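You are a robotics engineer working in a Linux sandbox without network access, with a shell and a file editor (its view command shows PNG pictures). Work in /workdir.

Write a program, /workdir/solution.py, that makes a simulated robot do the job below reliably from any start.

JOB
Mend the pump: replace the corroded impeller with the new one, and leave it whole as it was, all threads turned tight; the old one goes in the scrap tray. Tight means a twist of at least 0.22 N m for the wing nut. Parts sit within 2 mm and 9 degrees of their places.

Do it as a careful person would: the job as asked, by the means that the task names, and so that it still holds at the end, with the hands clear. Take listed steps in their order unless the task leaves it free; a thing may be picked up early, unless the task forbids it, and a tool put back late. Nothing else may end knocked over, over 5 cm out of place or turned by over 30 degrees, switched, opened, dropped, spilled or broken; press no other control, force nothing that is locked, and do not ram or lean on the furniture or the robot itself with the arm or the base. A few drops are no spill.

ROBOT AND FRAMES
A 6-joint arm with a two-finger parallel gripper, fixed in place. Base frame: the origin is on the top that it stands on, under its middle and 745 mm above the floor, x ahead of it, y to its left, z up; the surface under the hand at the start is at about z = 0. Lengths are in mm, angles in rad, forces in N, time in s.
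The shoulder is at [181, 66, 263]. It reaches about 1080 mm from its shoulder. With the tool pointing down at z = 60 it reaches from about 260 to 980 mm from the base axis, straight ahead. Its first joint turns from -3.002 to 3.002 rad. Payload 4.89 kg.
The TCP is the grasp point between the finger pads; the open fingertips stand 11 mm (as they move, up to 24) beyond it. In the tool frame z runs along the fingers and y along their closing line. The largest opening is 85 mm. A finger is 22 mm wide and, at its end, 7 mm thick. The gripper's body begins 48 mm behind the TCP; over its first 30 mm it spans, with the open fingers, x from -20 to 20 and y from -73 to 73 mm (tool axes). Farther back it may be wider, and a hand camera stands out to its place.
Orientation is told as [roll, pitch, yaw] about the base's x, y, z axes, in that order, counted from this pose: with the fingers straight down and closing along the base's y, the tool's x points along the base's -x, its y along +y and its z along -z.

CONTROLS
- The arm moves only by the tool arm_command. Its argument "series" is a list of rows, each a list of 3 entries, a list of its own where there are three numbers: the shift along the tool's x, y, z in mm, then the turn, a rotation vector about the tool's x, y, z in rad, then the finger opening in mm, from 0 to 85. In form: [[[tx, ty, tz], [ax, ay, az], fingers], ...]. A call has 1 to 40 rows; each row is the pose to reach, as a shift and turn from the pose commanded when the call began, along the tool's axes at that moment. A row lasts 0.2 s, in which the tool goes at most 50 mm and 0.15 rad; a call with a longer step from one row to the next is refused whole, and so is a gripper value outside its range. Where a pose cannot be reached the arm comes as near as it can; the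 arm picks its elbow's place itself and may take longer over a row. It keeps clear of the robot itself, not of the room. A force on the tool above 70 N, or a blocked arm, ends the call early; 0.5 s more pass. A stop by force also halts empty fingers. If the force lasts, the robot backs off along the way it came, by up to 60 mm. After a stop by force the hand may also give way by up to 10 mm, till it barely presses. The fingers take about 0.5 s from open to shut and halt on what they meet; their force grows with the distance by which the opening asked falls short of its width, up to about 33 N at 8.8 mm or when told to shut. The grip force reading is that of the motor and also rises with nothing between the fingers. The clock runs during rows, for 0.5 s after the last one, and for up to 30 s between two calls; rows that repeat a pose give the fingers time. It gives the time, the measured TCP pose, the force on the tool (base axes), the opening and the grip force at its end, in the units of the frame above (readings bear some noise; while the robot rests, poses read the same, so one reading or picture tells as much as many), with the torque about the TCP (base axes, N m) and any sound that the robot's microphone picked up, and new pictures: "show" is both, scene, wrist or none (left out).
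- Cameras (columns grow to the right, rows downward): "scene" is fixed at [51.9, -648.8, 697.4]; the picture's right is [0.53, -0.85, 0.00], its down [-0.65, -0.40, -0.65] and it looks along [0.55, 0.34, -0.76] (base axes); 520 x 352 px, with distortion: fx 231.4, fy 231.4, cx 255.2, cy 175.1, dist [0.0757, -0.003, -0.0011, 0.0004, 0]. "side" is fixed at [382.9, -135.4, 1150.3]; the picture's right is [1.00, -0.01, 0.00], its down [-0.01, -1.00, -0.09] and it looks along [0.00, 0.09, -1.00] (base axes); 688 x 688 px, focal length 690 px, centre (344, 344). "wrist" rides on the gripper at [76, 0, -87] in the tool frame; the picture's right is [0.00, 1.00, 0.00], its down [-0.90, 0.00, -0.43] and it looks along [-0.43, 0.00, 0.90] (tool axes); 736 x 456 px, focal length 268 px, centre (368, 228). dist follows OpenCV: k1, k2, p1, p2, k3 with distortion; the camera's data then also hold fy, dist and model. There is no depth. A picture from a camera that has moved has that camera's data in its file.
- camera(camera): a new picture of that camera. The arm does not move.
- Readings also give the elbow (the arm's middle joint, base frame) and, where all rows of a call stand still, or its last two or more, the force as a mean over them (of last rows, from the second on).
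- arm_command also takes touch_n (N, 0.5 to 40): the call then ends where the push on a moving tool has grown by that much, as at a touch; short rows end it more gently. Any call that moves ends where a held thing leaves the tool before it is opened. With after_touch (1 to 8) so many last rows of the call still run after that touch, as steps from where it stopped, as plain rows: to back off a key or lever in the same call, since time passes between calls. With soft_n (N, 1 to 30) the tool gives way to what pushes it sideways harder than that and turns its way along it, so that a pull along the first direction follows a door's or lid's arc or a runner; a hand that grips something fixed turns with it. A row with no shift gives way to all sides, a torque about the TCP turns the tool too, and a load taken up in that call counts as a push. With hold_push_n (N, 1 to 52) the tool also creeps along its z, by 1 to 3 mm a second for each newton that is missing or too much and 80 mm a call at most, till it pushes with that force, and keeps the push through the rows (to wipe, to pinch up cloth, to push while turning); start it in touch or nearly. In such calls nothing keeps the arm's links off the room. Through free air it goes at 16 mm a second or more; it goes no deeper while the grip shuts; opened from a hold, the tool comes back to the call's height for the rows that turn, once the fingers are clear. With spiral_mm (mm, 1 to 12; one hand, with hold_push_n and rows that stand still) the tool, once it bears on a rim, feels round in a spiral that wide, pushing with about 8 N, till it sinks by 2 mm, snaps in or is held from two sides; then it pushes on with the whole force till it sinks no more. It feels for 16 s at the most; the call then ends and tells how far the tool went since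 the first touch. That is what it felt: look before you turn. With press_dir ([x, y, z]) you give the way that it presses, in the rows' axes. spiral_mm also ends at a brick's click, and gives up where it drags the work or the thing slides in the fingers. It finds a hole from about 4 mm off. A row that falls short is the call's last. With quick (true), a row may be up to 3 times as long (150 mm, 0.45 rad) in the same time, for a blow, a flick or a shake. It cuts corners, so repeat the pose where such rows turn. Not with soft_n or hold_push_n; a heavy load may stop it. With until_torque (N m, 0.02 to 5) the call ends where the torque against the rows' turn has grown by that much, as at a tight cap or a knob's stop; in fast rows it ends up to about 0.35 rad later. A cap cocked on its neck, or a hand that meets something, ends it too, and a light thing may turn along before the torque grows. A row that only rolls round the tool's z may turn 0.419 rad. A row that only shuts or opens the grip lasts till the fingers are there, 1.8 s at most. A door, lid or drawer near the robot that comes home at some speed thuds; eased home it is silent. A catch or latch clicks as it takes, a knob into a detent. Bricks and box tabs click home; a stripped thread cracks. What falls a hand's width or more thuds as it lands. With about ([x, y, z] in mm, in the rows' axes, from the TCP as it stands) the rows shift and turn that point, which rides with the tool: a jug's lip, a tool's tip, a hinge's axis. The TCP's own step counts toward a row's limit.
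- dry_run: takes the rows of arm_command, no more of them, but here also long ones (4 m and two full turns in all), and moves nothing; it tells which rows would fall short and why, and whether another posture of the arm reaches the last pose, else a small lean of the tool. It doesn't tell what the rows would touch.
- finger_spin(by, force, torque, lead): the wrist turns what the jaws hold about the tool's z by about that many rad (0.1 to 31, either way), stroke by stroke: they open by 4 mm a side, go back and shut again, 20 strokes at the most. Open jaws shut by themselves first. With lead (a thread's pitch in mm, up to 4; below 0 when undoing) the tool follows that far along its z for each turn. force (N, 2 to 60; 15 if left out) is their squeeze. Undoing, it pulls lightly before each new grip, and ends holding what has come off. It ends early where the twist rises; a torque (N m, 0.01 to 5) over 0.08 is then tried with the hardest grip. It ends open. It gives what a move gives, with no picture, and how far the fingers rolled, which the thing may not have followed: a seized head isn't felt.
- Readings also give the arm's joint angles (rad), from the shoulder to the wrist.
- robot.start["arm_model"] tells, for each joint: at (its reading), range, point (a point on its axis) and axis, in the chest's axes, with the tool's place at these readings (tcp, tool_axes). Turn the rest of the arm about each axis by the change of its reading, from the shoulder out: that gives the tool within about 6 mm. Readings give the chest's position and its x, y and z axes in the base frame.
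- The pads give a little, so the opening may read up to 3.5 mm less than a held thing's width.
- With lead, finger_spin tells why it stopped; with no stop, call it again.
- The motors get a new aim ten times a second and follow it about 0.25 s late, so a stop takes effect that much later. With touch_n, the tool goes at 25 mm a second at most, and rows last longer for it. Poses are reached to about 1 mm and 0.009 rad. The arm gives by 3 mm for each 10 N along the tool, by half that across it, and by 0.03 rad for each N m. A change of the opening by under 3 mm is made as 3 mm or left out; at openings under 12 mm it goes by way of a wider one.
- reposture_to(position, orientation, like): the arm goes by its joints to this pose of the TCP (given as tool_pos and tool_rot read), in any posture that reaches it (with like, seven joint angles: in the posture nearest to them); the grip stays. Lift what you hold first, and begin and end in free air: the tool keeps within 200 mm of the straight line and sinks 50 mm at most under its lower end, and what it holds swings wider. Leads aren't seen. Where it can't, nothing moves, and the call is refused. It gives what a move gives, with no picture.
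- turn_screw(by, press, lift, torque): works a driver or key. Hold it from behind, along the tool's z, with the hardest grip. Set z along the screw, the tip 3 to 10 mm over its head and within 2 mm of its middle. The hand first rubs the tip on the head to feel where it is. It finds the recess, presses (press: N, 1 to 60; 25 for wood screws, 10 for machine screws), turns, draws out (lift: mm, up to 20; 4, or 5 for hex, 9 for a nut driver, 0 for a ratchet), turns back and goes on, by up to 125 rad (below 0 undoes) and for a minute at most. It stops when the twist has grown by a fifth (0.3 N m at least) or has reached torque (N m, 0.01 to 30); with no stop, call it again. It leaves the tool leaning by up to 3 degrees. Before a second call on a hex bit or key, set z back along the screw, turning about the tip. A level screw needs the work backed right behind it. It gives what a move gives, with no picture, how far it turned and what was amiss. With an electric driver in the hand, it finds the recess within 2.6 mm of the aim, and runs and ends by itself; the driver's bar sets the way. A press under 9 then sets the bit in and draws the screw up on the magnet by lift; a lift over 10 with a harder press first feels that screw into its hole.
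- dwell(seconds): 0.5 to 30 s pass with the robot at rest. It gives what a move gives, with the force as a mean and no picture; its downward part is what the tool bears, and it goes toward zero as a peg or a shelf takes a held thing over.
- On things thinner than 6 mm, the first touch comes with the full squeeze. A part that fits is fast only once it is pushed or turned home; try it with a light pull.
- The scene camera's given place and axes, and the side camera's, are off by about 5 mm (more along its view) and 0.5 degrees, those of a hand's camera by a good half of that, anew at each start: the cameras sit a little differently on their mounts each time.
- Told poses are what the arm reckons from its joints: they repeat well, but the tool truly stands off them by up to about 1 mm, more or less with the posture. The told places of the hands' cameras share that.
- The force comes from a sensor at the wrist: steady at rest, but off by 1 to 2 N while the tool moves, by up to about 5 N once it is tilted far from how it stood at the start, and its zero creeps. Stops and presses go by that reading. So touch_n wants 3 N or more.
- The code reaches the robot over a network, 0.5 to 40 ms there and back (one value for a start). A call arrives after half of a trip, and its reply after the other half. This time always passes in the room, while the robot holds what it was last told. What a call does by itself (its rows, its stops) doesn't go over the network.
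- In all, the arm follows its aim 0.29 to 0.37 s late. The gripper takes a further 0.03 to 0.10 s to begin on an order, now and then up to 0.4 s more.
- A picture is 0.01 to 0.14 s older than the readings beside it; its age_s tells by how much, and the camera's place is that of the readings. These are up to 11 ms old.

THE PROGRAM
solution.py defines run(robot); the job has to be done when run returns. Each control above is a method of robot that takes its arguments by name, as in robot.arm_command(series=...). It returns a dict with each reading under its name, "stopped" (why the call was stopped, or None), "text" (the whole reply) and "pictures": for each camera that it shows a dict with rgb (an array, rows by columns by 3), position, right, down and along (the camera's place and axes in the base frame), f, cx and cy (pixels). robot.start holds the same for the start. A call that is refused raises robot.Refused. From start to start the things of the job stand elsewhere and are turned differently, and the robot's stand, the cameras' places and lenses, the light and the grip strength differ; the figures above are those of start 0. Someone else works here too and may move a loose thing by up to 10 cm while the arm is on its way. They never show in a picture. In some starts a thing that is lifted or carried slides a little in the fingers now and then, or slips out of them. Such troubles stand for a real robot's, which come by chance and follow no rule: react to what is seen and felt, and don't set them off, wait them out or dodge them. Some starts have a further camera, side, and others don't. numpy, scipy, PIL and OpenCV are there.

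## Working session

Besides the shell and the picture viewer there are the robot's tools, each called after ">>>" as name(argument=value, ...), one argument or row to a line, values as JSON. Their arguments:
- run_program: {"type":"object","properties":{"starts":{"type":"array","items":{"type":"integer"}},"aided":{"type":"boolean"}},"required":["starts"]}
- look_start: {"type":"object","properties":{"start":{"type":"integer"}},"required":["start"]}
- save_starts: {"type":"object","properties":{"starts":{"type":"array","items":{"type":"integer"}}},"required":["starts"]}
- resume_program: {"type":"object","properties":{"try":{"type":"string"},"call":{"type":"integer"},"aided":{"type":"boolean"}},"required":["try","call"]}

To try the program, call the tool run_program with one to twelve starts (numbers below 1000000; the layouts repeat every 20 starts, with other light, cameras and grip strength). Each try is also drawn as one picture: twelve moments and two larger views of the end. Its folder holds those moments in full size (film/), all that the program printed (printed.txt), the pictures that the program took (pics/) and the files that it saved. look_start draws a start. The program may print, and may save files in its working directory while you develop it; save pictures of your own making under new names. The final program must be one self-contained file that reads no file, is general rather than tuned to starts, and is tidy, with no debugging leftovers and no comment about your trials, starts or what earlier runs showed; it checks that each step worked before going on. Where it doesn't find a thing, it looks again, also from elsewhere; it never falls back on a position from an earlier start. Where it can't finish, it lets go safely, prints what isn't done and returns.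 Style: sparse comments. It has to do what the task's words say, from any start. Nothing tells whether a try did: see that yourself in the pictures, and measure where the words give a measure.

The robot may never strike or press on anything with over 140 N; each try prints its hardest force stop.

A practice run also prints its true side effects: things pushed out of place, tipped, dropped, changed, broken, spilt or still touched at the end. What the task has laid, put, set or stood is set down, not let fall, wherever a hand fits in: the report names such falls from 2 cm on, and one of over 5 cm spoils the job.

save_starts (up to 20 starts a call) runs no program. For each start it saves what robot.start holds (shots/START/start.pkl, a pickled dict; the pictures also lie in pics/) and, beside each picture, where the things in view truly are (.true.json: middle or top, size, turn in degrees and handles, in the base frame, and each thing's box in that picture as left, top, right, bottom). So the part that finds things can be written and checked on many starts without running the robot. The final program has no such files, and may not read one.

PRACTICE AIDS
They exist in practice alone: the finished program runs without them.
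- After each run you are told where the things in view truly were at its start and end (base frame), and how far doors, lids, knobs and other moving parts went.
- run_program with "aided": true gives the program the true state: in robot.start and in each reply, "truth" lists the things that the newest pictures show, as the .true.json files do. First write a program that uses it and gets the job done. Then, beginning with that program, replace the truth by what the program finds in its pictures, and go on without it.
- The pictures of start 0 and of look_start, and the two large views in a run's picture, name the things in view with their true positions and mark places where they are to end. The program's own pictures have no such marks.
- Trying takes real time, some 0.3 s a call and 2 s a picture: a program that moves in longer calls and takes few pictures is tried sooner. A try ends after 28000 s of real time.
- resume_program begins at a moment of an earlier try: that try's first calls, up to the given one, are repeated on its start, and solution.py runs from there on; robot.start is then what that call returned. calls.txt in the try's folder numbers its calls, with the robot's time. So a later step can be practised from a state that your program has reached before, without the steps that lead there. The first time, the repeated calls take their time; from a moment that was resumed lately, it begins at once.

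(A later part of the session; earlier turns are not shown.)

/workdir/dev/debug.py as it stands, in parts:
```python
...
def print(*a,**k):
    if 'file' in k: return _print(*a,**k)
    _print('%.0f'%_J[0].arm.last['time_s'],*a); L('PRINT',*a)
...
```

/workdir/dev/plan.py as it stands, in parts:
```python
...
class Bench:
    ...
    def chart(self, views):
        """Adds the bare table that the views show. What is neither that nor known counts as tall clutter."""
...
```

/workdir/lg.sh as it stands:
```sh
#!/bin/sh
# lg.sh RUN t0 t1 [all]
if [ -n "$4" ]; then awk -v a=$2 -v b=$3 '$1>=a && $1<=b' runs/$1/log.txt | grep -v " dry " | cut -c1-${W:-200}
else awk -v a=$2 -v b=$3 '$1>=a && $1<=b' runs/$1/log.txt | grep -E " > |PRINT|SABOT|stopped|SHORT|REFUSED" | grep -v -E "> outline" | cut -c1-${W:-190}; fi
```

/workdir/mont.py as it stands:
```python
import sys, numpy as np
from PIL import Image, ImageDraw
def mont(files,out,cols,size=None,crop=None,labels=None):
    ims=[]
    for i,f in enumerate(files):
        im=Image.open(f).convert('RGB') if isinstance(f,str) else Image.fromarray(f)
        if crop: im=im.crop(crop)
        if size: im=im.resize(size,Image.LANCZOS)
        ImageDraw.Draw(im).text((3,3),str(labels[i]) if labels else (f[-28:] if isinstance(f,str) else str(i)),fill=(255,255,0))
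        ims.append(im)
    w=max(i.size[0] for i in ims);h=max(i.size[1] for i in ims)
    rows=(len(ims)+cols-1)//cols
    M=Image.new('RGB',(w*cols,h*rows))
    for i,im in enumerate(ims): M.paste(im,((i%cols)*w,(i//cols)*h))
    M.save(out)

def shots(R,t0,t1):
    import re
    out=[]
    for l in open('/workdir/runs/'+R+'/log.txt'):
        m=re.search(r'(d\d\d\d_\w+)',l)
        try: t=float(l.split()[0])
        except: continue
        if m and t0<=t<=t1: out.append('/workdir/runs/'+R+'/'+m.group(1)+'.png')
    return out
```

View /workdir/v/a.png

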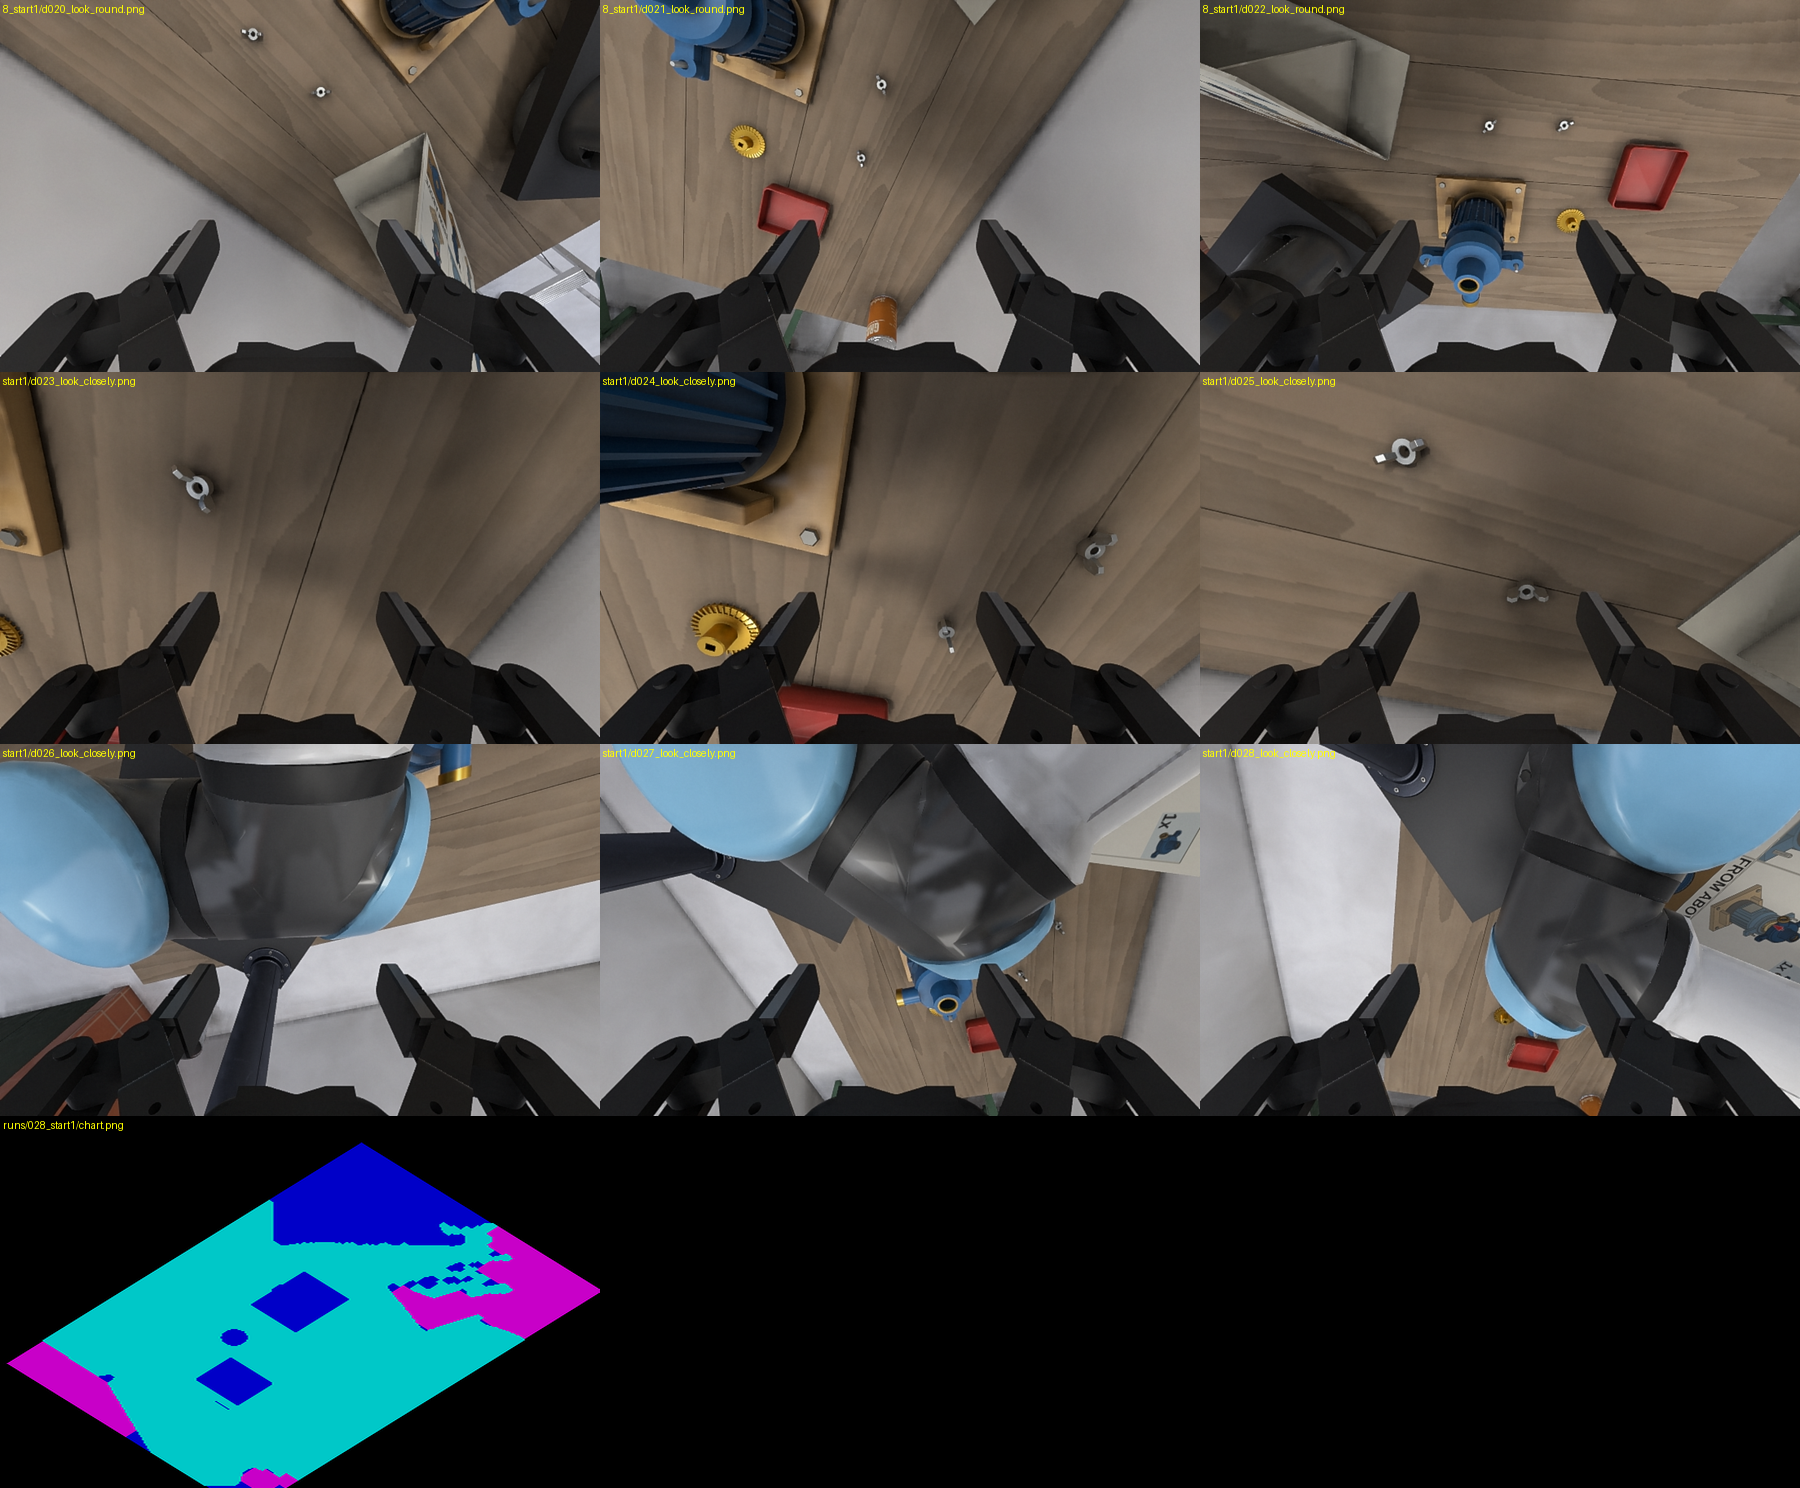

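```bash
cd /workdir; ./lg.sh 028_start11 295 700 | grep -v "> match" | head -70
```

```text
 300.9 #84 PRINT Trying again: the cover slipped out
 317.7 #90   > candidates cover [[649.0, -123.0, 27.0], [421.0, -331.0, 43.0], [637.0, -315.0, 37.0], [481.0, -259.0, 179.0], [401.0, 57.0, 27.0]] 0.4s
 330.3 #96   > examine cover [644.2, -132.7, 25.5] y-170.8 t10 TRUE [643.0, -116.0, 26.0] y9.0 t180 12.6s
 330.3 #96   > examine cover [644.2, -132.7, 25.5] y-170.8 t10 TRUE [643.0, -116.0, 26.0] y9.0 t180 13.7s
 355.0 #98   > refit cover [645.2, -134.6, 25.5] y-170.8 t10 TRUE [643.0, -116.0, 26.0] y9.0 t180 0.1s
 359.7 #100   > grasp cover FIRM  w 40 yaw -0.52 lean [0. 0. 0.]
 364.8 #104 PRINT Trying again: the cover wasn't where it had been seen
 379.7 #110   > candidates cover [[641.0, -123.0, 27.0], [397.0, -347.0, 27.0], [481.0, -267.0, 179.0], [657.0, -291.0, 37.0]] 0.3s
 392.8 #116   > examine cover None TRUE [643.0, -116.0, 26.0] y9.0 t180 11.6s
 392.8 #116   > examine cover None TRUE [643.0, -116.0, 26.0] y9.0 t180 12.4s
 422.7 #122   > examine cover None TRUE [643.0, -116.0, 26.0] y9.0 t180 16.4s
 422.7 #122   > examine cover None TRUE [643.0, -116.0, 26.0] y9.0 t180 17.2s
 453.3 #128   > examine cover None TRUE [643.0, -116.0, 26.0] y9.0 t180 5.1s
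 453.3 #128   > examine cover None TRUE [643.0, -116.0, 26.0] y9.0 t180 5.7s
 470.1 #134   > examine cover None TRUE [643.0, -116.0, 26.0] y9.0 t180 8.8s
 470.1 #134   > examine cover None TRUE [643.0, -116.0, 26.0] y9.0 t180 9.6s
 492.7 #140   > candidates cover [[649.0, -127.0, 27.0], [373.0, -327.0, 27.0], [485.0, -283.0, 179.0], [665.0, -307.0, 37.0], [377.0, 41.0, 27.0]] 0.3s
 510.2 #146   > examine cover None TRUE [643.0, -116.0, 26.0] y9.0 t180 11.4s
 510.2 #146   > examine cover None TRUE [643.0, -116.0, 26.0] y9.0 t180 12.2s
 533.8 #152   > examine cover None TRUE [643.0, -116.0, 26.0] y9.0 t180 3.5s
 533.8 #152   > examine cover None TRUE [643.0, -116.0, 26.0] y9.0 t180 4.4s
 550.0 #158   > examine cover None TRUE [643.0, -116.0, 26.0] y9.0 t180 9.0s
 550.0 #158   > examine cover None TRUE [643.0, -116.0, 26.0] y9.0 t180 9.8s
 550.0 #160 _look_closely/look_closely 37  [476.1, 57.3, 265.0] [0.09, -0.04, -0.61] w 86.1 F [-1.4, -2.2, 2.3] Tz -0.02 stopped in row 34: the force on the tool passed its limit at 80 N (th
 568.2 #161 PRINT Trying again: the way was blocked
 582.3 #167   > candidates cover [[657.0, -127.0, 27.0], [397.0, -347.0, 27.0], [481.0, -267.0, 179.0], [657.0, -291.0, 37.0]] 0.4s
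 595.5 #173   > examine cover [644.0, -132.6, 26.6] y-170.8 t11 TRUE [643.0, -116.0, 26.0] y9.0 t180 13.6s
 595.5 #173   > examine cover [644.0, -132.6, 26.6] y-170.8 t11 TRUE [643.0, -116.0, 26.0] y9.0 t180 14.4s
 613.0 #175   > refit cover [644.8, -131.4, 26.6] y-170.6 t11 TRUE [643.0, -116.0, 26.0] y9.0 t180 0.0s
 617.6 #177   > grasp cover FIRM  w 40 yaw 0.66 lean [0. 0. 0.]
 622.8 #181 PRINT Trying again: the cover wasn't where it had been seen
 636.3 #187   > candidates cover [[657.0, -127.0, 27.0], [397.0, -347.0, 27.0], [481.0, -267.0, 179.0], [657.0, -291.0, 37.0]] 0.4s
 649.4 #193   > examine cover [646.0, -132.0, 53.1] y28.9 t179 TRUE [643.0, -116.0, 26.0] y9.0 t180 12.5s
 649.4 #193   > examine cover [646.0, -132.0, 53.1] y28.9 t179 TRUE [643.0, -116.0, 26.0] y9.0 t180 13.5s
 667.4 #195   > refit cover [646.1, -132.0, 53.1] y29.0 t179 TRUE [643.0, -116.0, 26.0] y9.0 t180 0.0s
 672.0 #197   > grasp cover LOOSE  w 24 yaw 0.15 lean [0. 0. 0.]
 674.6 #199   > hold cover in hand [67.5 -0.   4.1] 0.0s
 681.6 #200   > spots cover [[761.0, -239.0, 0.0], [801.0, -215.0, 0.0], [401.0, -31.0, 0.0]] 0.4s
 688.2 #203 park/set_down 18 {'touch_n': 3} [865.8, -297.4, 144.0] [0.0, 0.0, -0.51] w 23.7 F [0.3, -0.3, -5.9] Tz 0.02 stopped in row 17: the force on the tool changed by as much as was ask
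```

```bash
cd /workdir; ./lg.sh 028_start14 560 820 | grep -v "> match" | head -30; echo; ./lg.sh 028_start15 410 640 | head -40; echo;  ./lg.sh 028_start19 870 1050 | head -40
```

```text
 562.2 #193   > grasp corroded impeller FIRM  w 24 yaw -0.77 lean [0. 0. 0.]
 564.8 #195   > hold corroded impeller in hand [ 9.3 -0.  36. ] 0.0s
 568.2 #198   > refit scrap tray [626.3, -324.8, 0.0] y135.0 t0 TRUE [629.0, -325.0, 4.0] y-45.0 tNone 0.1s
 571.0 #201 scrap/set_down 19 {'touch_n': 3} [631.1, -329.5, 55.8] [0.0, 0.0, -0.72] w 23.6 F [0.0, -0.4, 0.8] Tz 0.01 stopped in row 12: the force on the tool changed by as much as was ask 
 578.4 #204   > refit scrap tray [626.3, -324.8, 0.0] y135.0 t0 TRUE [629.0, -325.0, 4.0] y-45.0 tNone 0.1s
 578.4 #204   > refit corroded impeller [630.2, -328.7, 4.0] y48.7 t0 TRUE [631.0, -329.0, 17.0] y-30.0 t0 0.2s
 585.5 #206   > refit new impeller [446.7, -338.9, 0.0] y19.5 t0 TRUE [447.0, -340.0, 13.0] y-70.0 t0 0.1s
 588.4 #207   > refit new impeller [446.8, -338.9, 0.0] y24.2 t0 TRUE [447.0, -340.0, 13.0] y-70.0 t0 0.1s
 590.5 #208   > refit new impeller [447.2, -339.1, 0.0] y26.9 t0 TRUE [447.0, -340.0, 13.0] y-70.0 t0 0.1s
 590.5 #208   > grasp new impeller PLAIN  w 24 yaw -1.09 lean [0. 0. 0.]
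 593.2 #210   > hold new impeller in hand [-0.4  0.  35.8] 0.0s
 598.2 #213   > gauge new impeller in hand [-0.6 -0.  34.7] 0.1s
 599.4 #215 run/fit 17 {'touch_n': 4} [325.5, -167.3, 188.0] [0.0, 0.0, -0.66] w 23.6 F [0.1, 0.1, -0.9] Tz 0.0 stopped in row 16: the force on the tool changed by as much as was ask   
 606.3 #217   > refit new impeller [326.7, -167.5, 152.0] y39.1 t0 TRUE [327.0, -168.0, 165.0] y-46.0 t0 0.1s
 614.5 #219   > refit cover [506.8, -500.2, 0.0] y-1.5 t0 TRUE [507.3, -501.0, 26.0] y-1.0 t0 0.1s
 617.3 #220   > refit cover [506.7, -500.1, 0.0] y-1.5 t0 TRUE [507.3, -501.0, 26.0] y-1.0 t0 0.1s
 619.6 #221   > refit cover [506.9, -500.1, 0.0] y-1.5 t0 TRUE [507.3, -501.0, 26.0] y-1.0 t0 0.2s
 619.6 #221   > grasp cover PLAIN  w 40 yaw -0.03 lean [0. 0. 0.]
 622.4 #223   > hold cover in hand [ 0.2 -0.  54.2] 0.0s
 623.5 #225 SABOTAGE cover ('fit', 'cover') at [ 326. -168.  236.] 17 19
 632.7 #231 PRINT Trying again: the cover slipped out
 649.7 #237   > candidates cover [[342.0, -456.0, 27.0], [326.0, -176.0, 204.0], [318.0, -112.0, 43.0], [326.0, 168.0, 27.0]] 0.4s
 662.8 #243   > examine cover [341.3, -449.8, 52.6] y55.0 t178 TRUE [327.0, -446.0, 26.0] y72.0 t180 10.6s
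 662.8 #243   > examine cover [341.3, -449.8, 52.6] y55.0 t178 TRUE [327.0, -446.0, 26.0] y72.0 t180 11.3s
 678.2 #245   > refit cover [341.7, -450.2, 52.6] y55.1 t178 TRUE [327.0, -446.0, 26.0] y72.0 t180 0.1s
 682.9 #247   > grasp cover LOOSE  w 24 yaw -1.89 lean [0. 0. 0.]
 685.6 #249   > hold cover in hand [68.   0.   3.8] 0.0s
 692.7 #250   > spots cover [[414.0, -404.0, 0.0], [442.0, -440.0, 0.0], [474.0, -472.0, 0.0]] 0.3s
 697.8 #253 park/set_down 18 {'touch_n': 3} [468.8, -511.0, 149.6] [0.0, 0.0, -1.1] w 23.6 F [0.5, 0.3, -4.7] Tz -0.01 stopped in row 14: the force on the tool changed by as much as was ask 
 707.3 #255 set_down/roll_down 39 {'touch_n': 20} [396.0, -370.6, 147.7] [-0.04, -0.01, -1.1] w 23.2 F [-2.0, -0.7, 1.5] Tz 0.01 stopped in row 8: the force on the tool changed by as much as

 412.0 #127   > refit new impeller [125.9, -619.4, 0.0] y65.2 t0 TRUE [126.0, -619.0, 13.0] y-114.0 t0 0.1s
 412.0 #127   > grasp new impeller PLAIN  w 24 yaw 0.14 lean [0. 0. 0.]
 414.8 #129   > hold new impeller in hand [ 0.1 -0.  36. ] 0.0s
 415.9 #131 SABOTAGE new impeller ('fit', 'new impeller') at [ 147. -590.  205.] 3 16
 422.7 #137 PRINT Trying again: the new impeller slipped out
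 437.3 #143   > candidates new impeller [[123.0, -608.0, 6.0], [387.0, -548.0, 37.0]] 0.3s
 451.1 #149   > match [126.1, -616.1, 10.1] y-5.3 t14 0.94 4.0s
 451.1 #149   > match [126.1, -615.9, 9.6] y-0.5 t0 0.89 0.2s
 451.1 #149   > examine new impeller [126.1, -616.1, 7.6] y-5.3 t14 TRUE [126.0, -619.0, 21.0] y-117.0 t18 5.4s
 461.7 #151   > match [126.2, -616.5, 7.6] y-9.7 t14 0.59 0.0s
 461.7 #151   > refit new impeller None TRUE [126.0, -619.0, 21.0] y-117.0 t18 0.1s
 464.1 #153 PRINT Trying again: the new impeller wasn't where it had been seen
 479.3 #159   > candidates new impeller [[131.0, -608.0, 6.0], [387.0, -548.0, 37.0]] 0.4s
 491.7 #165   > match [126.0, -616.2, 10.3] y7.4 t14 0.94 4.1s
 491.7 #165   > match [125.9, -615.8, 9.4] y1.1 t0 0.89 0.2s
 491.7 #165   > examine new impeller [126.0, -616.2, 7.7] y7.4 t14 TRUE [126.0, -619.0, 21.0] y-117.0 t18 5.3s
 502.2 #167   > match [125.7, -616.2, 7.7] y-20.9 t14 0.59 0.0s
 502.2 #167   > refit new impeller None TRUE [126.0, -619.0, 21.0] y-117.0 t18 0.0s
 504.6 #169 PRINT Trying again: the new impeller wasn't where it had been seen
 519.8 #175   > candidates new impeller [[131.0, -608.0, 6.0], [379.0, -536.0, 37.0]] 0.3s
 532.1 #181   > match [126.0, -616.1, 10.6] y15.0 t15 0.94 4.0s
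 532.1 #181   > match [126.0, -615.7, 9.8] y3.3 t0 0.89 0.2s
 532.1 #181   > examine new impeller [126.0, -616.1, 7.9] y15.0 t15 TRUE [126.0, -619.0, 21.0] y-117.0 t18 5.2s
 542.6 #183   > match [126.2, -616.5, 7.9] y14.8 t15 0.60 0.1s
 542.6 #183   > refit new impeller None TRUE [126.0, -619.0, 21.0] y-117.0 t18 0.1s
 545.0 #185 PRINT Trying again: the new impeller wasn't where it had been seen
 560.3 #191   > candidates new impeller [[131.0, -608.0, 6.0], [379.0, -536.0, 37.0]] 0.4s
 572.7 #197   > match [126.1, -616.3, 10.3] y8.8 t15 0.94 3.8s
 572.7 #197   > match [126.1, -615.8, 9.4] y3.5 t0 0.89 0.2s
 572.7 #197   > examine new impeller [126.1, -616.3, 8.0] y8.8 t15 TRUE [126.0, -619.0, 21.0] y-117.0 t18 4.9s
 582.8 #199   > match [126.0, -616.5, 8.0] y11.5 t15 0.59 0.0s
 582.8 #199   > refit new impeller None TRUE [126.0, -619.0, 21.0] y-117.0 t18 0.0s
 585.4 #201 PRINT Trying again: the new impeller wasn't where it had been seen
 600.6 #207   > candidates new impeller [[131.0, -608.0, 6.0], [379.0, -536.0, 37.0]] 0.3s
 612.9 #213   > match [125.9, -616.2, 10.0] y-5.0 t14 0.94 3.5s
 612.9 #213   > match [125.9, -616.0, 9.2] y3.9 t0 0.89 0.2s
 612.9 #213   > examine new impeller [125.9, -616.2, 7.7] y-5.0 t14 TRUE [126.0, -619.0, 21.0] y-117.0 t18 4.6s
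 622.6 #215   > match [125.7, -616.3, 7.7] y-32.6 t14 0.60 0.0s
 622.6 #215   > refit new impeller None TRUE [126.0, -619.0, 21.0] y-117.0 t18 0.0s
 625.0 #217 PRINT Trying again: the new impeller wasn't where it had been seen

 870.0 #323   > match [662.7, -140.8, 0.0] y63.0 t0 0.91 0.0s
 870.0 #323   > refit first wing nut [662.7, -140.8, 0.0] y63.0 t0 TRUE [662.0, -141.0, 11.0] y-117.0 t0 0.0s
 872.7 #324   > match [662.7, -140.3, 0.0] y63.1 t0 0.91 0.1s
 872.7 #324   > refit first wing nut [662.7, -140.3, 0.0] y63.1 t0 TRUE [662.0, -141.0, 11.0] y-117.0 t0 0.1s
 874.8 #325   > match [662.9, -140.4, 0.0] y62.8 t0 0.91 0.1s
 874.8 #325   > refit first wing nut [662.9, -140.4, 0.0] y62.8 t0 TRUE [662.0, -141.0, 11.0] y-117.0 t0 0.1s
 874.8 #325   > grasp first wing nut PLAIN  w 4 yaw -2.05 lean [0. 0. 0.]
 877.4 #327   > hold first wing nut in hand [ 0.4 -0.  36.6] 0.0s
 878.3 #330 screw_on/start_thread 33  [500.0, -211.3, 177.1] [0.0, 0.0, -0.31] w 0.0 F [0.1, -0.4, -0.1] Tz 0.01 stopped in row 21: the held thing left the tool; the commanded pose is thud  
 883.0 #331 PRINT Trying again: the first wing nut slipped out
 899.2 #337   > candidates first wing nut [[506.0, -147.0, 9.0], [202.0, -95.0, 9.0], [-10.0, 217.0, 9.0], [174.0, -127.0, 9.0], [30.0, 217.0, 9.0], [106.0, -3.0, 9.0]] 0.5s
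 912.6 #343   > match [510.1, -142.9, 7.3] y110.1 t88 0.96 4.9s
 912.6 #343   > match [502.1, -145.0, -0.4] y165.4 t0 0.48 0.2s
 912.6 #343   > examine first wing nut [510.1, -142.9, 7.5] y110.1 t88 TRUE [501.0, -150.0, 7.0] y127.0 t90 6.2s
 926.6 #345   > match [509.6, -142.9, 7.5] y110.5 t88 0.98 0.0s
 926.6 #345   > refit first wing nut [509.6, -142.9, 7.5] y110.5 t88 TRUE [501.0, -150.0, 7.0] y127.0 t90 0.0s
 931.3 #347   > grasp first wing nut FIRM low w 33 yaw 0.64 lean [-0.1   0.14  0.  ]
 931.3 #348 take/close_on 10 {'touch_n': 3} [504.7, -150.1, 36.0] [-0.0, 0.17, 0.64] w 53.1 F [-0.5, -0.1, -1.4] Tz -0.02 stopped in row 10: the arm was blocked (forearm on something outside
 939.8 #352 PRINT Trying again: the first wing nut wasn't where it had been seen
 953.7 #358   > candidates first wing nut [[506.0, -147.0, 9.0], [194.0, -139.0, 9.0], [438.0, 117.0, 9.0], [330.0, 213.0, 9.0], [90.0, -59.0, 9.0], [110.0, -7.0, 9.0]] 0.6s
 968.5 #364   > match [510.1, -142.9, 7.0] y110.3 t88 0.97 5.9s
 968.5 #364   > match [501.5, -144.9, -1.8] y167.0 t0 0.49 0.3s
 968.5 #364   > examine first wing nut [510.1, -142.9, 7.5] y110.3 t88 TRUE [501.0, -150.0, 7.0] y126.0 t90 7.1s
 983.9 #366   > match [509.9, -143.1, 7.5] y110.1 t88 0.97 0.0s
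 983.9 #366   > refit first wing nut [509.9, -143.1, 7.5] y110.1 t88 TRUE [501.0, -150.0, 7.0] y126.0 t90 0.0s
 988.6 #368   > grasp first wing nut FIRM low w 33 yaw 0.63 lean [-0.1   0.14  0.  ]
 988.6 #369 take/close_on 10 {'touch_n': 3} [505.3, -150.9, 36.8] [-0.01, 0.17, 0.63] w 52.8 F [-0.9, -1.0, -1.3] Tz -0.01 stopped in row 10: the arm was blocked (forearm on something outsid
 997.3 #373 PRINT Trying again: the first wing nut wasn't where it had been seen
1011.1 #379   > candidates first wing nut [[502.0, -147.0, 9.0], [194.0, -139.0, 9.0], [326.0, 217.0, 9.0], [438.0, 117.0, 9.0], [90.0, -55.0, 9.0], [106.0, -3.0, 9.0]] 0.5s
1025.8 #385   > match [510.0, -142.7, 7.2] y110.0 t88 0.97 6.6s
1025.8 #385   > match [501.8, -144.6, -0.5] y166.4 t0 0.49 0.2s
1025.8 #385   > examine first wing nut [510.0, -142.7, 7.5] y110.0 t88 TRUE [501.0, -150.0, 7.0] y126.0 t90 8.1s
1038.9 #387   > match [510.3, -142.8, 7.5] y109.2 t88 0.97 0.0s
1038.9 #387   > refit first wing nut [510.3, -142.8, 7.5] y109.2 t88 TRUE [501.0, -150.0, 7.0] y126.0 t90 0.0s
1043.6 #389   > grasp first wing nut FIRM low w 33 yaw -2.51 lean [-0.15  0.21  0.  ]
1043.6 #390 take/close_on 10 {'touch_n': 3} [502.4, -148.9, 22.8] [-0.0, -0.26, -2.51] w 52.8 F [-0.6, -0.9, 0.0] Tz -0.01 stopped in row 9: the force on the tool changed by as much as was a
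```

```bash
cd /workdir; W=330 ./lg.sh 028_start19 926 945 all| head -20;  ./lg.sh 028_start19 1043 1400 | grep -v "> match" | head -50; W=260 ./lg.sh 028_start14 685 860 all | head -50
```

```text
 926.6 #345   > match [509.6, -142.9, 7.5] y110.5 t88 0.98 0.0s
 926.6 #345   > refit first wing nut [509.6, -142.9, 7.5] y110.5 t88 TRUE [501.0, -150.0, 7.0] y127.0 t90 0.0s
 926.6 #346 fetch/take 10 {'touch_n': 5} [503.7, -147.1, 54.6] [0.0, 0.17, 0.64] w 53.1 F [-0.6, -1.1, -0.9] Tz 0.0    d097_take
 929.3 #347 fetch/take 7 {'touch_n': 5} [500.4, -150.2, 30.2] [0.0, 0.17, 0.64] w 53.1 F [-1.1, -0.8, -0.5] Tz 0.01    d098_take
 931.3 #347   > grasp first wing nut FIRM low w 33 yaw 0.64 lean [-0.1   0.14  0.  ]
 931.3 #348 take/close_on 10 {'touch_n': 3} [504.7, -150.1, 36.0] [-0.0, 0.17, 0.64] w 53.1 F [-0.5, -0.1, -1.4] Tz -0.02 stopped in row 10: the arm was blocked (forearm on something outside);   
 934.9 #349 take/close_on 2  [500.8, -149.6, 39.8] [0.0, 0.18, 0.64] w 53.1 F [-0.7, -1.0, -0.3] Tz -0.04    
 935.9 #350 take/close_on 3  [500.9, -149.6, 40.1] [0.0, 0.18, 0.64] w 0.0 F [-0.31, -0.88, 0.2] Tz -0.03    
 937.5 #351 fetch/take 3  [500.8, -149.6, 39.0] [0.0, 0.18, 0.64] w 52.8 F [-0.57, -0.89, -0.52] Tz -0.02    
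 939.1 #352 fetch/take 1  [506.6, -145.5, 78.6] [0.0, 0.18, 0.64] w 52.8 F [-1.1, -0.1, -1.3] Tz -0.01    
 939.8 #352 PRINT Trying again: the first wing nut wasn't where it had been seen
 939.8 #354 search/look_round 19  [519.7, -104.9, 330.3] [0.0, 0.0, 1.31] w 84.7 F [-0.87, -0.67, 0.03] Tz 0.0    d099_look_round
 944.3 #356 search/look_round 20  [542.4, -165.6, 330.1] [0.0, 0.0, -0.59] w 84.7 F [-0.15, -0.98, -0.55] Tz 0.03    d100_look_round
1043.6 #389   > grasp first wing nut FIRM low w 33 yaw -2.51 lean [-0.15  0.21  0.  ]
1043.6 #390 take/close_on 10 {'touch_n': 3} [502.4, -148.9, 22.8] [-0.0, -0.26, -2.51] w 52.8 F [-0.6, -0.9, 0.0] Tz -0.01 stopped in row 9: the force on the tool changed by as much as was a
1051.2 #394 PRINT Trying again: the first wing nut wasn't where it had been seen
1065.0 #400   > candidates first wing nut [[494.0, -123.0, 9.0], [194.0, -139.0, 9.0], [438.0, 117.0, 9.0], [326.0, 217.0, 9.0], [90.0, -59.0, 9.0], [106.0, -3.0, 9.0]] 0.6s
1078.4 #406   > examine first wing nut [503.4, -131.7, 10.9] y73.2 t113 TRUE [493.0, -129.0, 6.0] y75.0 t115 7.7s
1093.8 #408   > refit first wing nut [503.2, -131.3, 10.9] y74.5 t113 TRUE [493.0, -129.0, 6.0] y75.0 t115 0.0s
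1098.1 #410   > grasp first wing nut FIRM low w 33 yaw -0.25 lean [0. 0. 0.]
1098.1 #411 take/close_on 10 {'touch_n': 3} [492.0, -127.0, 39.3] [-0.01, -0.01, -0.25] w 53.1 F [-0.8, -0.9, 0.3] Tz 0.01 stopped in row 7: the arm was blocked (forearm on something outside
1105.8 #415 PRINT Trying again: the first wing nut wasn't where it had been seen
1119.8 #421   > candidates first wing nut [[494.0, -131.0, 9.0], [170.0, -187.0, 9.0], [198.0, -147.0, 9.0], [26.0, -239.0, 9.0], [438.0, 117.0, 9.0], [90.0, -59.0, 9.0]] 0.6s
1133.3 #427   > examine first wing nut [503.3, -131.3, 11.2] y74.3 t115 TRUE [493.0, -129.0, 6.0] y75.0 t115 5.7s
1145.6 #429   > refit first wing nut [503.9, -131.8, 11.2] y73.1 t115 TRUE [493.0, -129.0, 6.0] y75.0 t115 0.0s
1149.9 #431   > grasp first wing nut FIRM low w 33 yaw -3.42 lean [0. 0. 0.]
1149.9 #432 take/close_on 10 {'touch_n': 3} [493.1, -127.6, 40.1] [0.0, 0.01, 2.87] w 53.1 F [-0.9, -1.0, -1.3] Tz 0.0 stopped in row 7: the arm was blocked (forearm on something outside);  
1157.5 #436 PRINT Trying again: the first wing nut wasn't where it had been seen
1171.4 #442   > candidates first wing nut [[494.0, -131.0, 9.0], [170.0, -187.0, 9.0], [198.0, -147.0, 9.0], [26.0, -239.0, 9.0], [438.0, 117.0, 9.0], [90.0, -55.0, 9.0]] 0.6s
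1184.8 #448   > examine first wing nut [503.4, -131.5, 11.1] y75.0 t115 TRUE [493.0, -129.0, 6.0] y75.0 t115 7.9s
1200.4 #450   > refit first wing nut [503.3, -131.5, 11.1] y74.8 t115 TRUE [493.0, -129.0, 6.0] y75.0 t115 0.0s
1204.9 #452   > grasp first wing nut FIRM low w 33 yaw -0.26 lean [0. 0. 0.]
1204.9 #453 take/close_on 10 {'touch_n': 3} [492.5, -127.5, 39.6] [-0.0, -0.01, -0.26] w 53.1 F [-0.5, -0.5, -0.1] Tz -0.01 stopped in row 7: the arm was blocked (forearm on something outsid
1212.5 #457 PRINT Trying again: the first wing nut wasn't where it had been seen
1226.5 #463   > candidates first wing nut [[494.0, -123.0, 9.0], [174.0, -187.0, 9.0], [198.0, -147.0, 9.0], [438.0, 117.0, 9.0], [26.0, -239.0, 9.0], [90.0, -55.0, 9.0]] 0.5s
1241.3 #469   > examine first wing nut [503.4, -131.5, 10.9] y73.4 t113 TRUE [493.0, -129.0, 6.0] y75.0 t115 7.6s
1256.1 #471   > refit first wing nut [504.0, -131.7, 10.9] y73.2 t113 TRUE [493.0, -129.0, 6.0] y75.0 t115 0.0s
1260.5 #473   > grasp first wing nut FIRM low w 33 yaw -3.42 lean [0. 0. 0.]
1260.5 #474 take/close_on 10 {'touch_n': 3} [492.7, -127.0, 39.5] [0.0, 0.01, 2.87] w 53.1 F [-0.4, -0.9, -0.2] Tz -0.01 stopped in row 7: the arm was blocked (forearm on something outside);
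1268.1 #478 PRINT Trying again: the first wing nut wasn't where it had been seen
1268.1 #478 PRINT Stopped: the first wing nut wasn't where it had been seen. Not done: screwing on the first wing nut.
 685.6 #249   > hold cover in hand [68.   0.   3.8] 0.0s
 685.6 #250 fetch/lift 32  [341.4, -450.1, 180.8] [0.0, -0.0, -1.89] w 23.6 F [-0.1, 0.0, -4.6] Tz -0.01    
 692.7 #250   > spots cover [[414.0, -404.0, 0.0], [442.0, -440.0, 0.0], [474.0, -472.0, 0.0]] 0.3s
 692.7 #252 park/set_down 14  [468.9, -511.3, 171.0] [0.0, 0.0, -1.1] w 23.6 F [-0.6, 0.0, -4.3] Tz 0.01    
 697.8 #253 park/set_down 18 {'touch_n': 3} [468.8, -511.0, 149.6] [0.0, 0.0, -1.1] w 23.6 F [0.5, 0.3, -4.7] Tz -0.01 stopped in row 14: the force on the tool changed by as much as was ask   
 701.0 #254 set_down/roll_down 28 {'hold_push_n': 12} [403.4, -381.7, 152.6] [-0.01, -0.01, -1.1] w 23.6 F [2.9, -2.1, 21.5] Tz 0.06    
 707.3 #255 set_down/roll_down 39 {'touch_n': 20} [396.0, -370.6, 147.7] [-0.04, -0.01, -1.1] w 23.2 F [-2.0, -0.7, 1.5] Tz 0.01 stopped in row 8: the force on the tool changed by as much as was aske   
 709.4 #256 set_down/release 3  [396.0, -370.5, 147.7] [-0.04, -0.01, -1.1] w 42.0 F [-0.04, 0.21, 0.01] Tz 0.01    
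 711.7 #257 park/set_down 6  [397.2, -369.6, 181.0] [-0.02, -0.01, -1.1] w 42.0 F [-0.5, 0.4, -0.1] Tz -0.02    
 713.6 #259 fetch/take 8  [414.5, -403.7, 118.6] [0.0, 0.01, -1.1] w 64.0 F [0.0, 0.0, 0.2] Tz 0.0    d073_take
 717.7 #259   > refit cover None TRUE [430.0, -471.0, 27.0] y158.0 t139 0.0s
 717.7 #260 fetch/take 3  [414.6, -403.8, 118.7] [0.0, 0.01, -1.1] w 64.0 F [0.06, 0.14, 0.36] Tz 0.01    
 719.1 #261 fetch/take 1  [414.4, -403.9, 158.3] [0.0, 0.01, -1.1] w 64.0 F [-0.4, -0.1, 0.0] Tz -0.01    
 720.0 #261 PRINT Trying again: the cover wasn't where it had been seen
 720.0 #263 search/look_round 20  [374.9, -409.6, 329.9] [0.0, 0.0, -3.01] w 84.8 F [0.09, 0.05, 0.38] Tz 0.0    d074_look_round
 724.7 #265 search/look_round 20  [431.9, -439.9, 329.9] [-0.0, 0.0, -1.1] w 84.8 F [0.01, 0.31, 0.18] Tz 0.01    d075_look_round
 729.4 #267 search/look_round 20  [442.5, -375.6, 330.4] [0.0, -0.0, 0.8] w 84.8 F [0.28, -0.07, -0.11] Tz 0.0    d076_look_round
 734.2 #267   > candidates cover [[442.0, -468.0, 27.0], [334.0, -204.0, 179.0], [298.0, -96.0, 43.0]] 0.3s
 734.2 #269 _look_closely/look_closely 23  [407.1, -546.1, 166.8] [0.0, -0.0, -1.05] w 84.8 F [0.0, 0.0, 0.4] Tz 0.0    d077_look_closely
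 740.4 #271 _look_closely/look_closely 9  [528.4, -475.9, 167.0] [0.0, -0.0, -1.05] w 84.8 F [0.07, 0.32, 0.32] Tz -0.01    d078_look_closely
 742.9 #273 _look_closely/look_closely 17  [434.3, -553.6, 166.8] [-0.01, 0.0, -2.62] w 84.8 F [0.05, 0.2, -0.21] Tz 0.01    d079_look_closely
 747.1 #273   > outline [-0.139, -0.762, 0.957, -0.175, 0.077, -0.0] share 0.36
 747.1 #273   > match [446.0, -477.0, 51.2] y-99.9 t138 0.95 8.4s
 747.1 #273   > match [440.3, -463.3, 12.5] y-31.0 t0 0.79 0.2s
 747.1 #273   > examine cover [446.0, -477.0, 52.8] y-99.9 t138 TRUE [430.0, -471.0, 27.0] y158.0 t139 9.6s
 747.1 #273   > examine cover [446.0, -477.0, 52.8] y-99.9 t138 TRUE [430.0, -471.0, 27.0] y158.0 t139 10.2s
 747.1 #275 fetch/take 20  [392.5, -452.2, 160.8] [0.0, 0.0, -0.67] w 44.0 F [0.1, -0.3, 0.2] Tz 0.0    d080_take
 763.1 #275   > match [445.0, -476.5, 52.8] y-98.5 t138 0.95 0.1s
 763.1 #275   > refit cover [445.0, -476.5, 52.8] y-98.5 t138 TRUE [430.0, -471.0, 27.0] y158.0 t139 0.1s
 763.1 #276 fetch/take 10 {'touch_n': 5} [390.4, -452.5, 120.3] [0.0, 0.0, -0.65] w 44.0 F [-0.7, 0.9, 0.9] Tz 0.0    d081_take
 765.9 #277 fetch/take 6 {'touch_n': 5} [390.6, -452.9, 95.7] [0.0, 0.0, -0.65] w 44.0 F [-0.8, -0.4, 0.2] Tz 0.01    d082_take
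 767.8 #277   > grasp cover LOOSE  w 24 yaw -0.64 lean [0. 0. 0.]
 767.8 #278 take/close_on 2  [390.6, -452.9, 95.8] [0.0, 0.0, -0.65] w 44.0 F [-0.7, -0.2, 0.3] Tz 0.01    
 769.0 #279 take/close_on 3  [390.4, -452.7, 96.0] [-0.0, 0.0, -0.65] w 25.2 F [-1.31, -0.51, 0.8] Tz -0.02    
 770.5 #279   > hold cover in hand [-58.7  -0.1  42.1] 0.0s
 770.5 #280 fetch/lift 29  [430.8, -462.0, 220.4] [-0.0, 0.0, -0.65] w 23.6 F [0.0, 0.6, -4.4] Tz 0.0    
 777.0 #280   > spots cover [[450.0, -444.0, 0.0], [418.0, -408.0, 0.0], [482.0, -476.0, 0.0]] 0.4s
 777.0 #282 park/set_down 11  [406.3, -327.4, 166.6] [0.01, 0.0, -1.08] w 23.2 F [-0.6, -0.4, -3.7] Tz 0.01    
 781.9 #283 park/set_down 18 {'touch_n': 3} [406.0, -326.8, 143.6] [0.01, 0.0, -1.08] w 23.2 F [-0.8, -0.2, -4.3] Tz 0.0 stopped in row 14: the force on the tool changed by as much as was ask   
 785.2 #284 set_down/roll_down 29 {'hold_push_n': 12} [476.6, -458.8, 104.4] [-0.0, -0.01, -1.08] w 23.6 F [-0.7, 1.7, -0.3] Tz 0.03    
 791.7 #285 set_down/roll_down 21 {'touch_n': 20} [493.9, -489.8, 35.7] [0.0, -0.0, -1.08] w 23.6 F [-1.7, 2.4, 5.4] Tz 0.01    
 796.6 #286 set_down/release 3  [493.9, -489.9, 35.7] [0.0, 0.0, -1.08] w 42.8 F [0.08, -0.34, 0.1] Tz 0.0    
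 799.2 #287 park/set_down 6  [493.8, -489.6, 67.4] [0.0, 0.0, -1.08] w 42.8 F [0.4, -0.1, 0.2] Tz 0.0    
 801.0 #289 fetch/take 8  [450.9, -444.4, 118.7] [-0.01, 0.0, -1.12] w 64.0 F [-0.54, 0.1, 0.18] Tz 0.01    d083_take
 806.0 #289   > refit cover None TRUE [526.0, -586.0, 27.0] y135.0 t139 0.0s
 806.0 #290 fetch/take 3  [450.9, -444.3, 118.7] [-0.01, 0.0, -1.12] w 64.0 F [-0.23, -0.08, 0.03] Tz 0.0    
 807.4 #291 fetch/take 1  [450.8, -444.2, 158.2] [-0.0, 0.01, -1.12] w 64.0 F [-0.2, -0.5, -0.1] Tz -0.02    
 808.3 #291 PRINT Trying again: the cover wasn't where it had been seen
 808.3 #293 search/look_round 20  [411.3, -450.6, 329.4] [0.0, 0.0, -2.98] w 84.8 F [0.02, -0.1, 0.29] Tz 0.0    d084_look_round
 813.0 #295 search/look_round 20  [469.1, -479.4, 329.7] [-0.0, 0.0, -1.08] w 84.8 F [-0.41, -0.07, 0.23] Tz 0.0    d085_look_round
```

```bash
cd /workdir; python3 -c "
from mont import *
f=shots('028_start11',317,356)+shots('028_start11',380,392)[:2]+shots('028_start15',437,462)+shots('028_start14',715,760)[-4:]
print(f)
mont(f,'v/a.png',4,(480,298))"
```

```text
['/workdir/runs/028_start11/d017_look_closely.png', '/workdir/runs/028_start11/d018_look_closely.png', '/workdir/runs/028_start11/d019_look_closely.png', '/workdir/runs/028_start11/d020_take.png', '/workdir/runs/028_start11/d021_take.png', '/workdir/runs/028_start11/d027_look_closely.png', '/workdir/runs/028_start11/d028_look_closely.png', '/workdir/runs/028_start15/d034_look_closely.png', '/workdir/runs/028_start15/d035_look_closely.png', '/workdir/runs/028_start15/d036_look_closely.png', '/workdir/runs/028_start15/d037_take.png', '/workdir/runs/028_start14/d077_look_closely.png', '/workdir/runs/028_start14/d078_look_closely.png', '/workdir/runs/028_start14/d079_look_closely.png', '/workdir/runs/028_start14/d080_take.png']
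```

View /workdir/v/a.png

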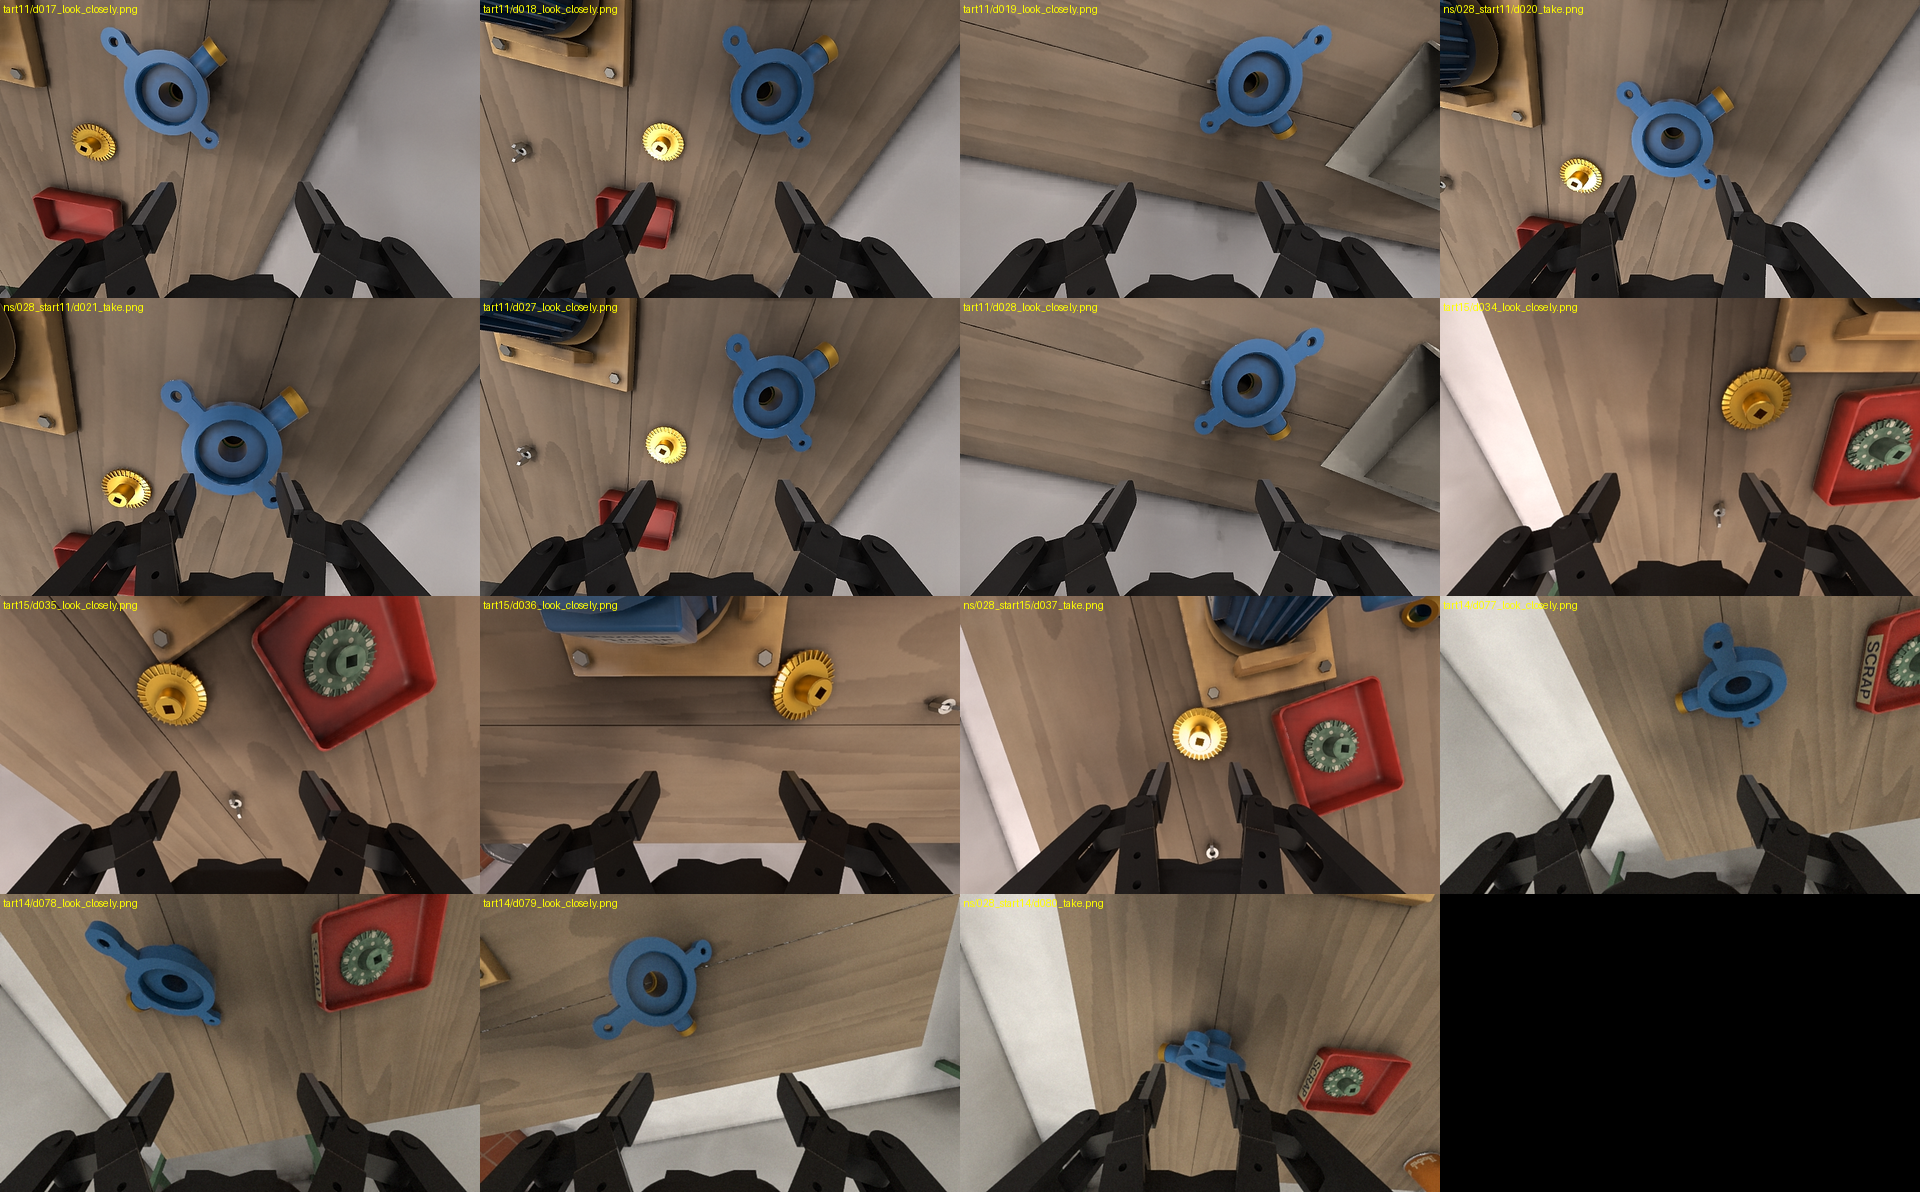

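```bash
cd /workdir; ls runs/028_start19 | grep -v "^d[0-9]" | head -30; ls runs/028_start19/film; grep "> pump" runs/028_start19/log.txt; python3 -c "
from mont import *
import glob
f=sorted(glob.glob('runs/028_start19/film/*'))[-4:]+shots('028_start19',884,900)+['runs/028_start19/chart.png']
print(f)
mont(f,'v/a.png',4,(480,320))"
```

```text
cal.pkl
calls.txt
chart.png
ex001.pkl
ex002.pkl
ex003.pkl
ex004.pkl
ex005.pkl
ex006.pkl
ex007.pkl
ex008.pkl
ex009.pkl
ex010.pkl
ex011.pkl
ex012.pkl
ex013.pkl
film
film.png
log.txt
pics
printed.txt
solution.py
00_0s.png
01_41s.png
02_86s.png
03_133s.png
04_198s.png
05_288s.png
06_424s.png
07_584s.png
08_804s.png
09_944s.png
10_1105s.png
11_1281s.png
  34.8 #22   > pump [362.1, -203.5, 0.0] y-45.1 t0 TRUE [361.6, -203.4, 176.0] y-45.0 t0
['runs/028_start19/film/08_804s.png', 'runs/028_start19/film/09_944s.png', 'runs/028_start19/film/10_1105s.png', 'runs/028_start19/film/11_1281s.png', '/workdir/runs/028_start19/d091_look_round.png', '/workdir/runs/028_start19/d092_look_round.png', '/workdir/runs/028_start19/d093_look_closely.png', 'runs/028_start19/chart.png']
```

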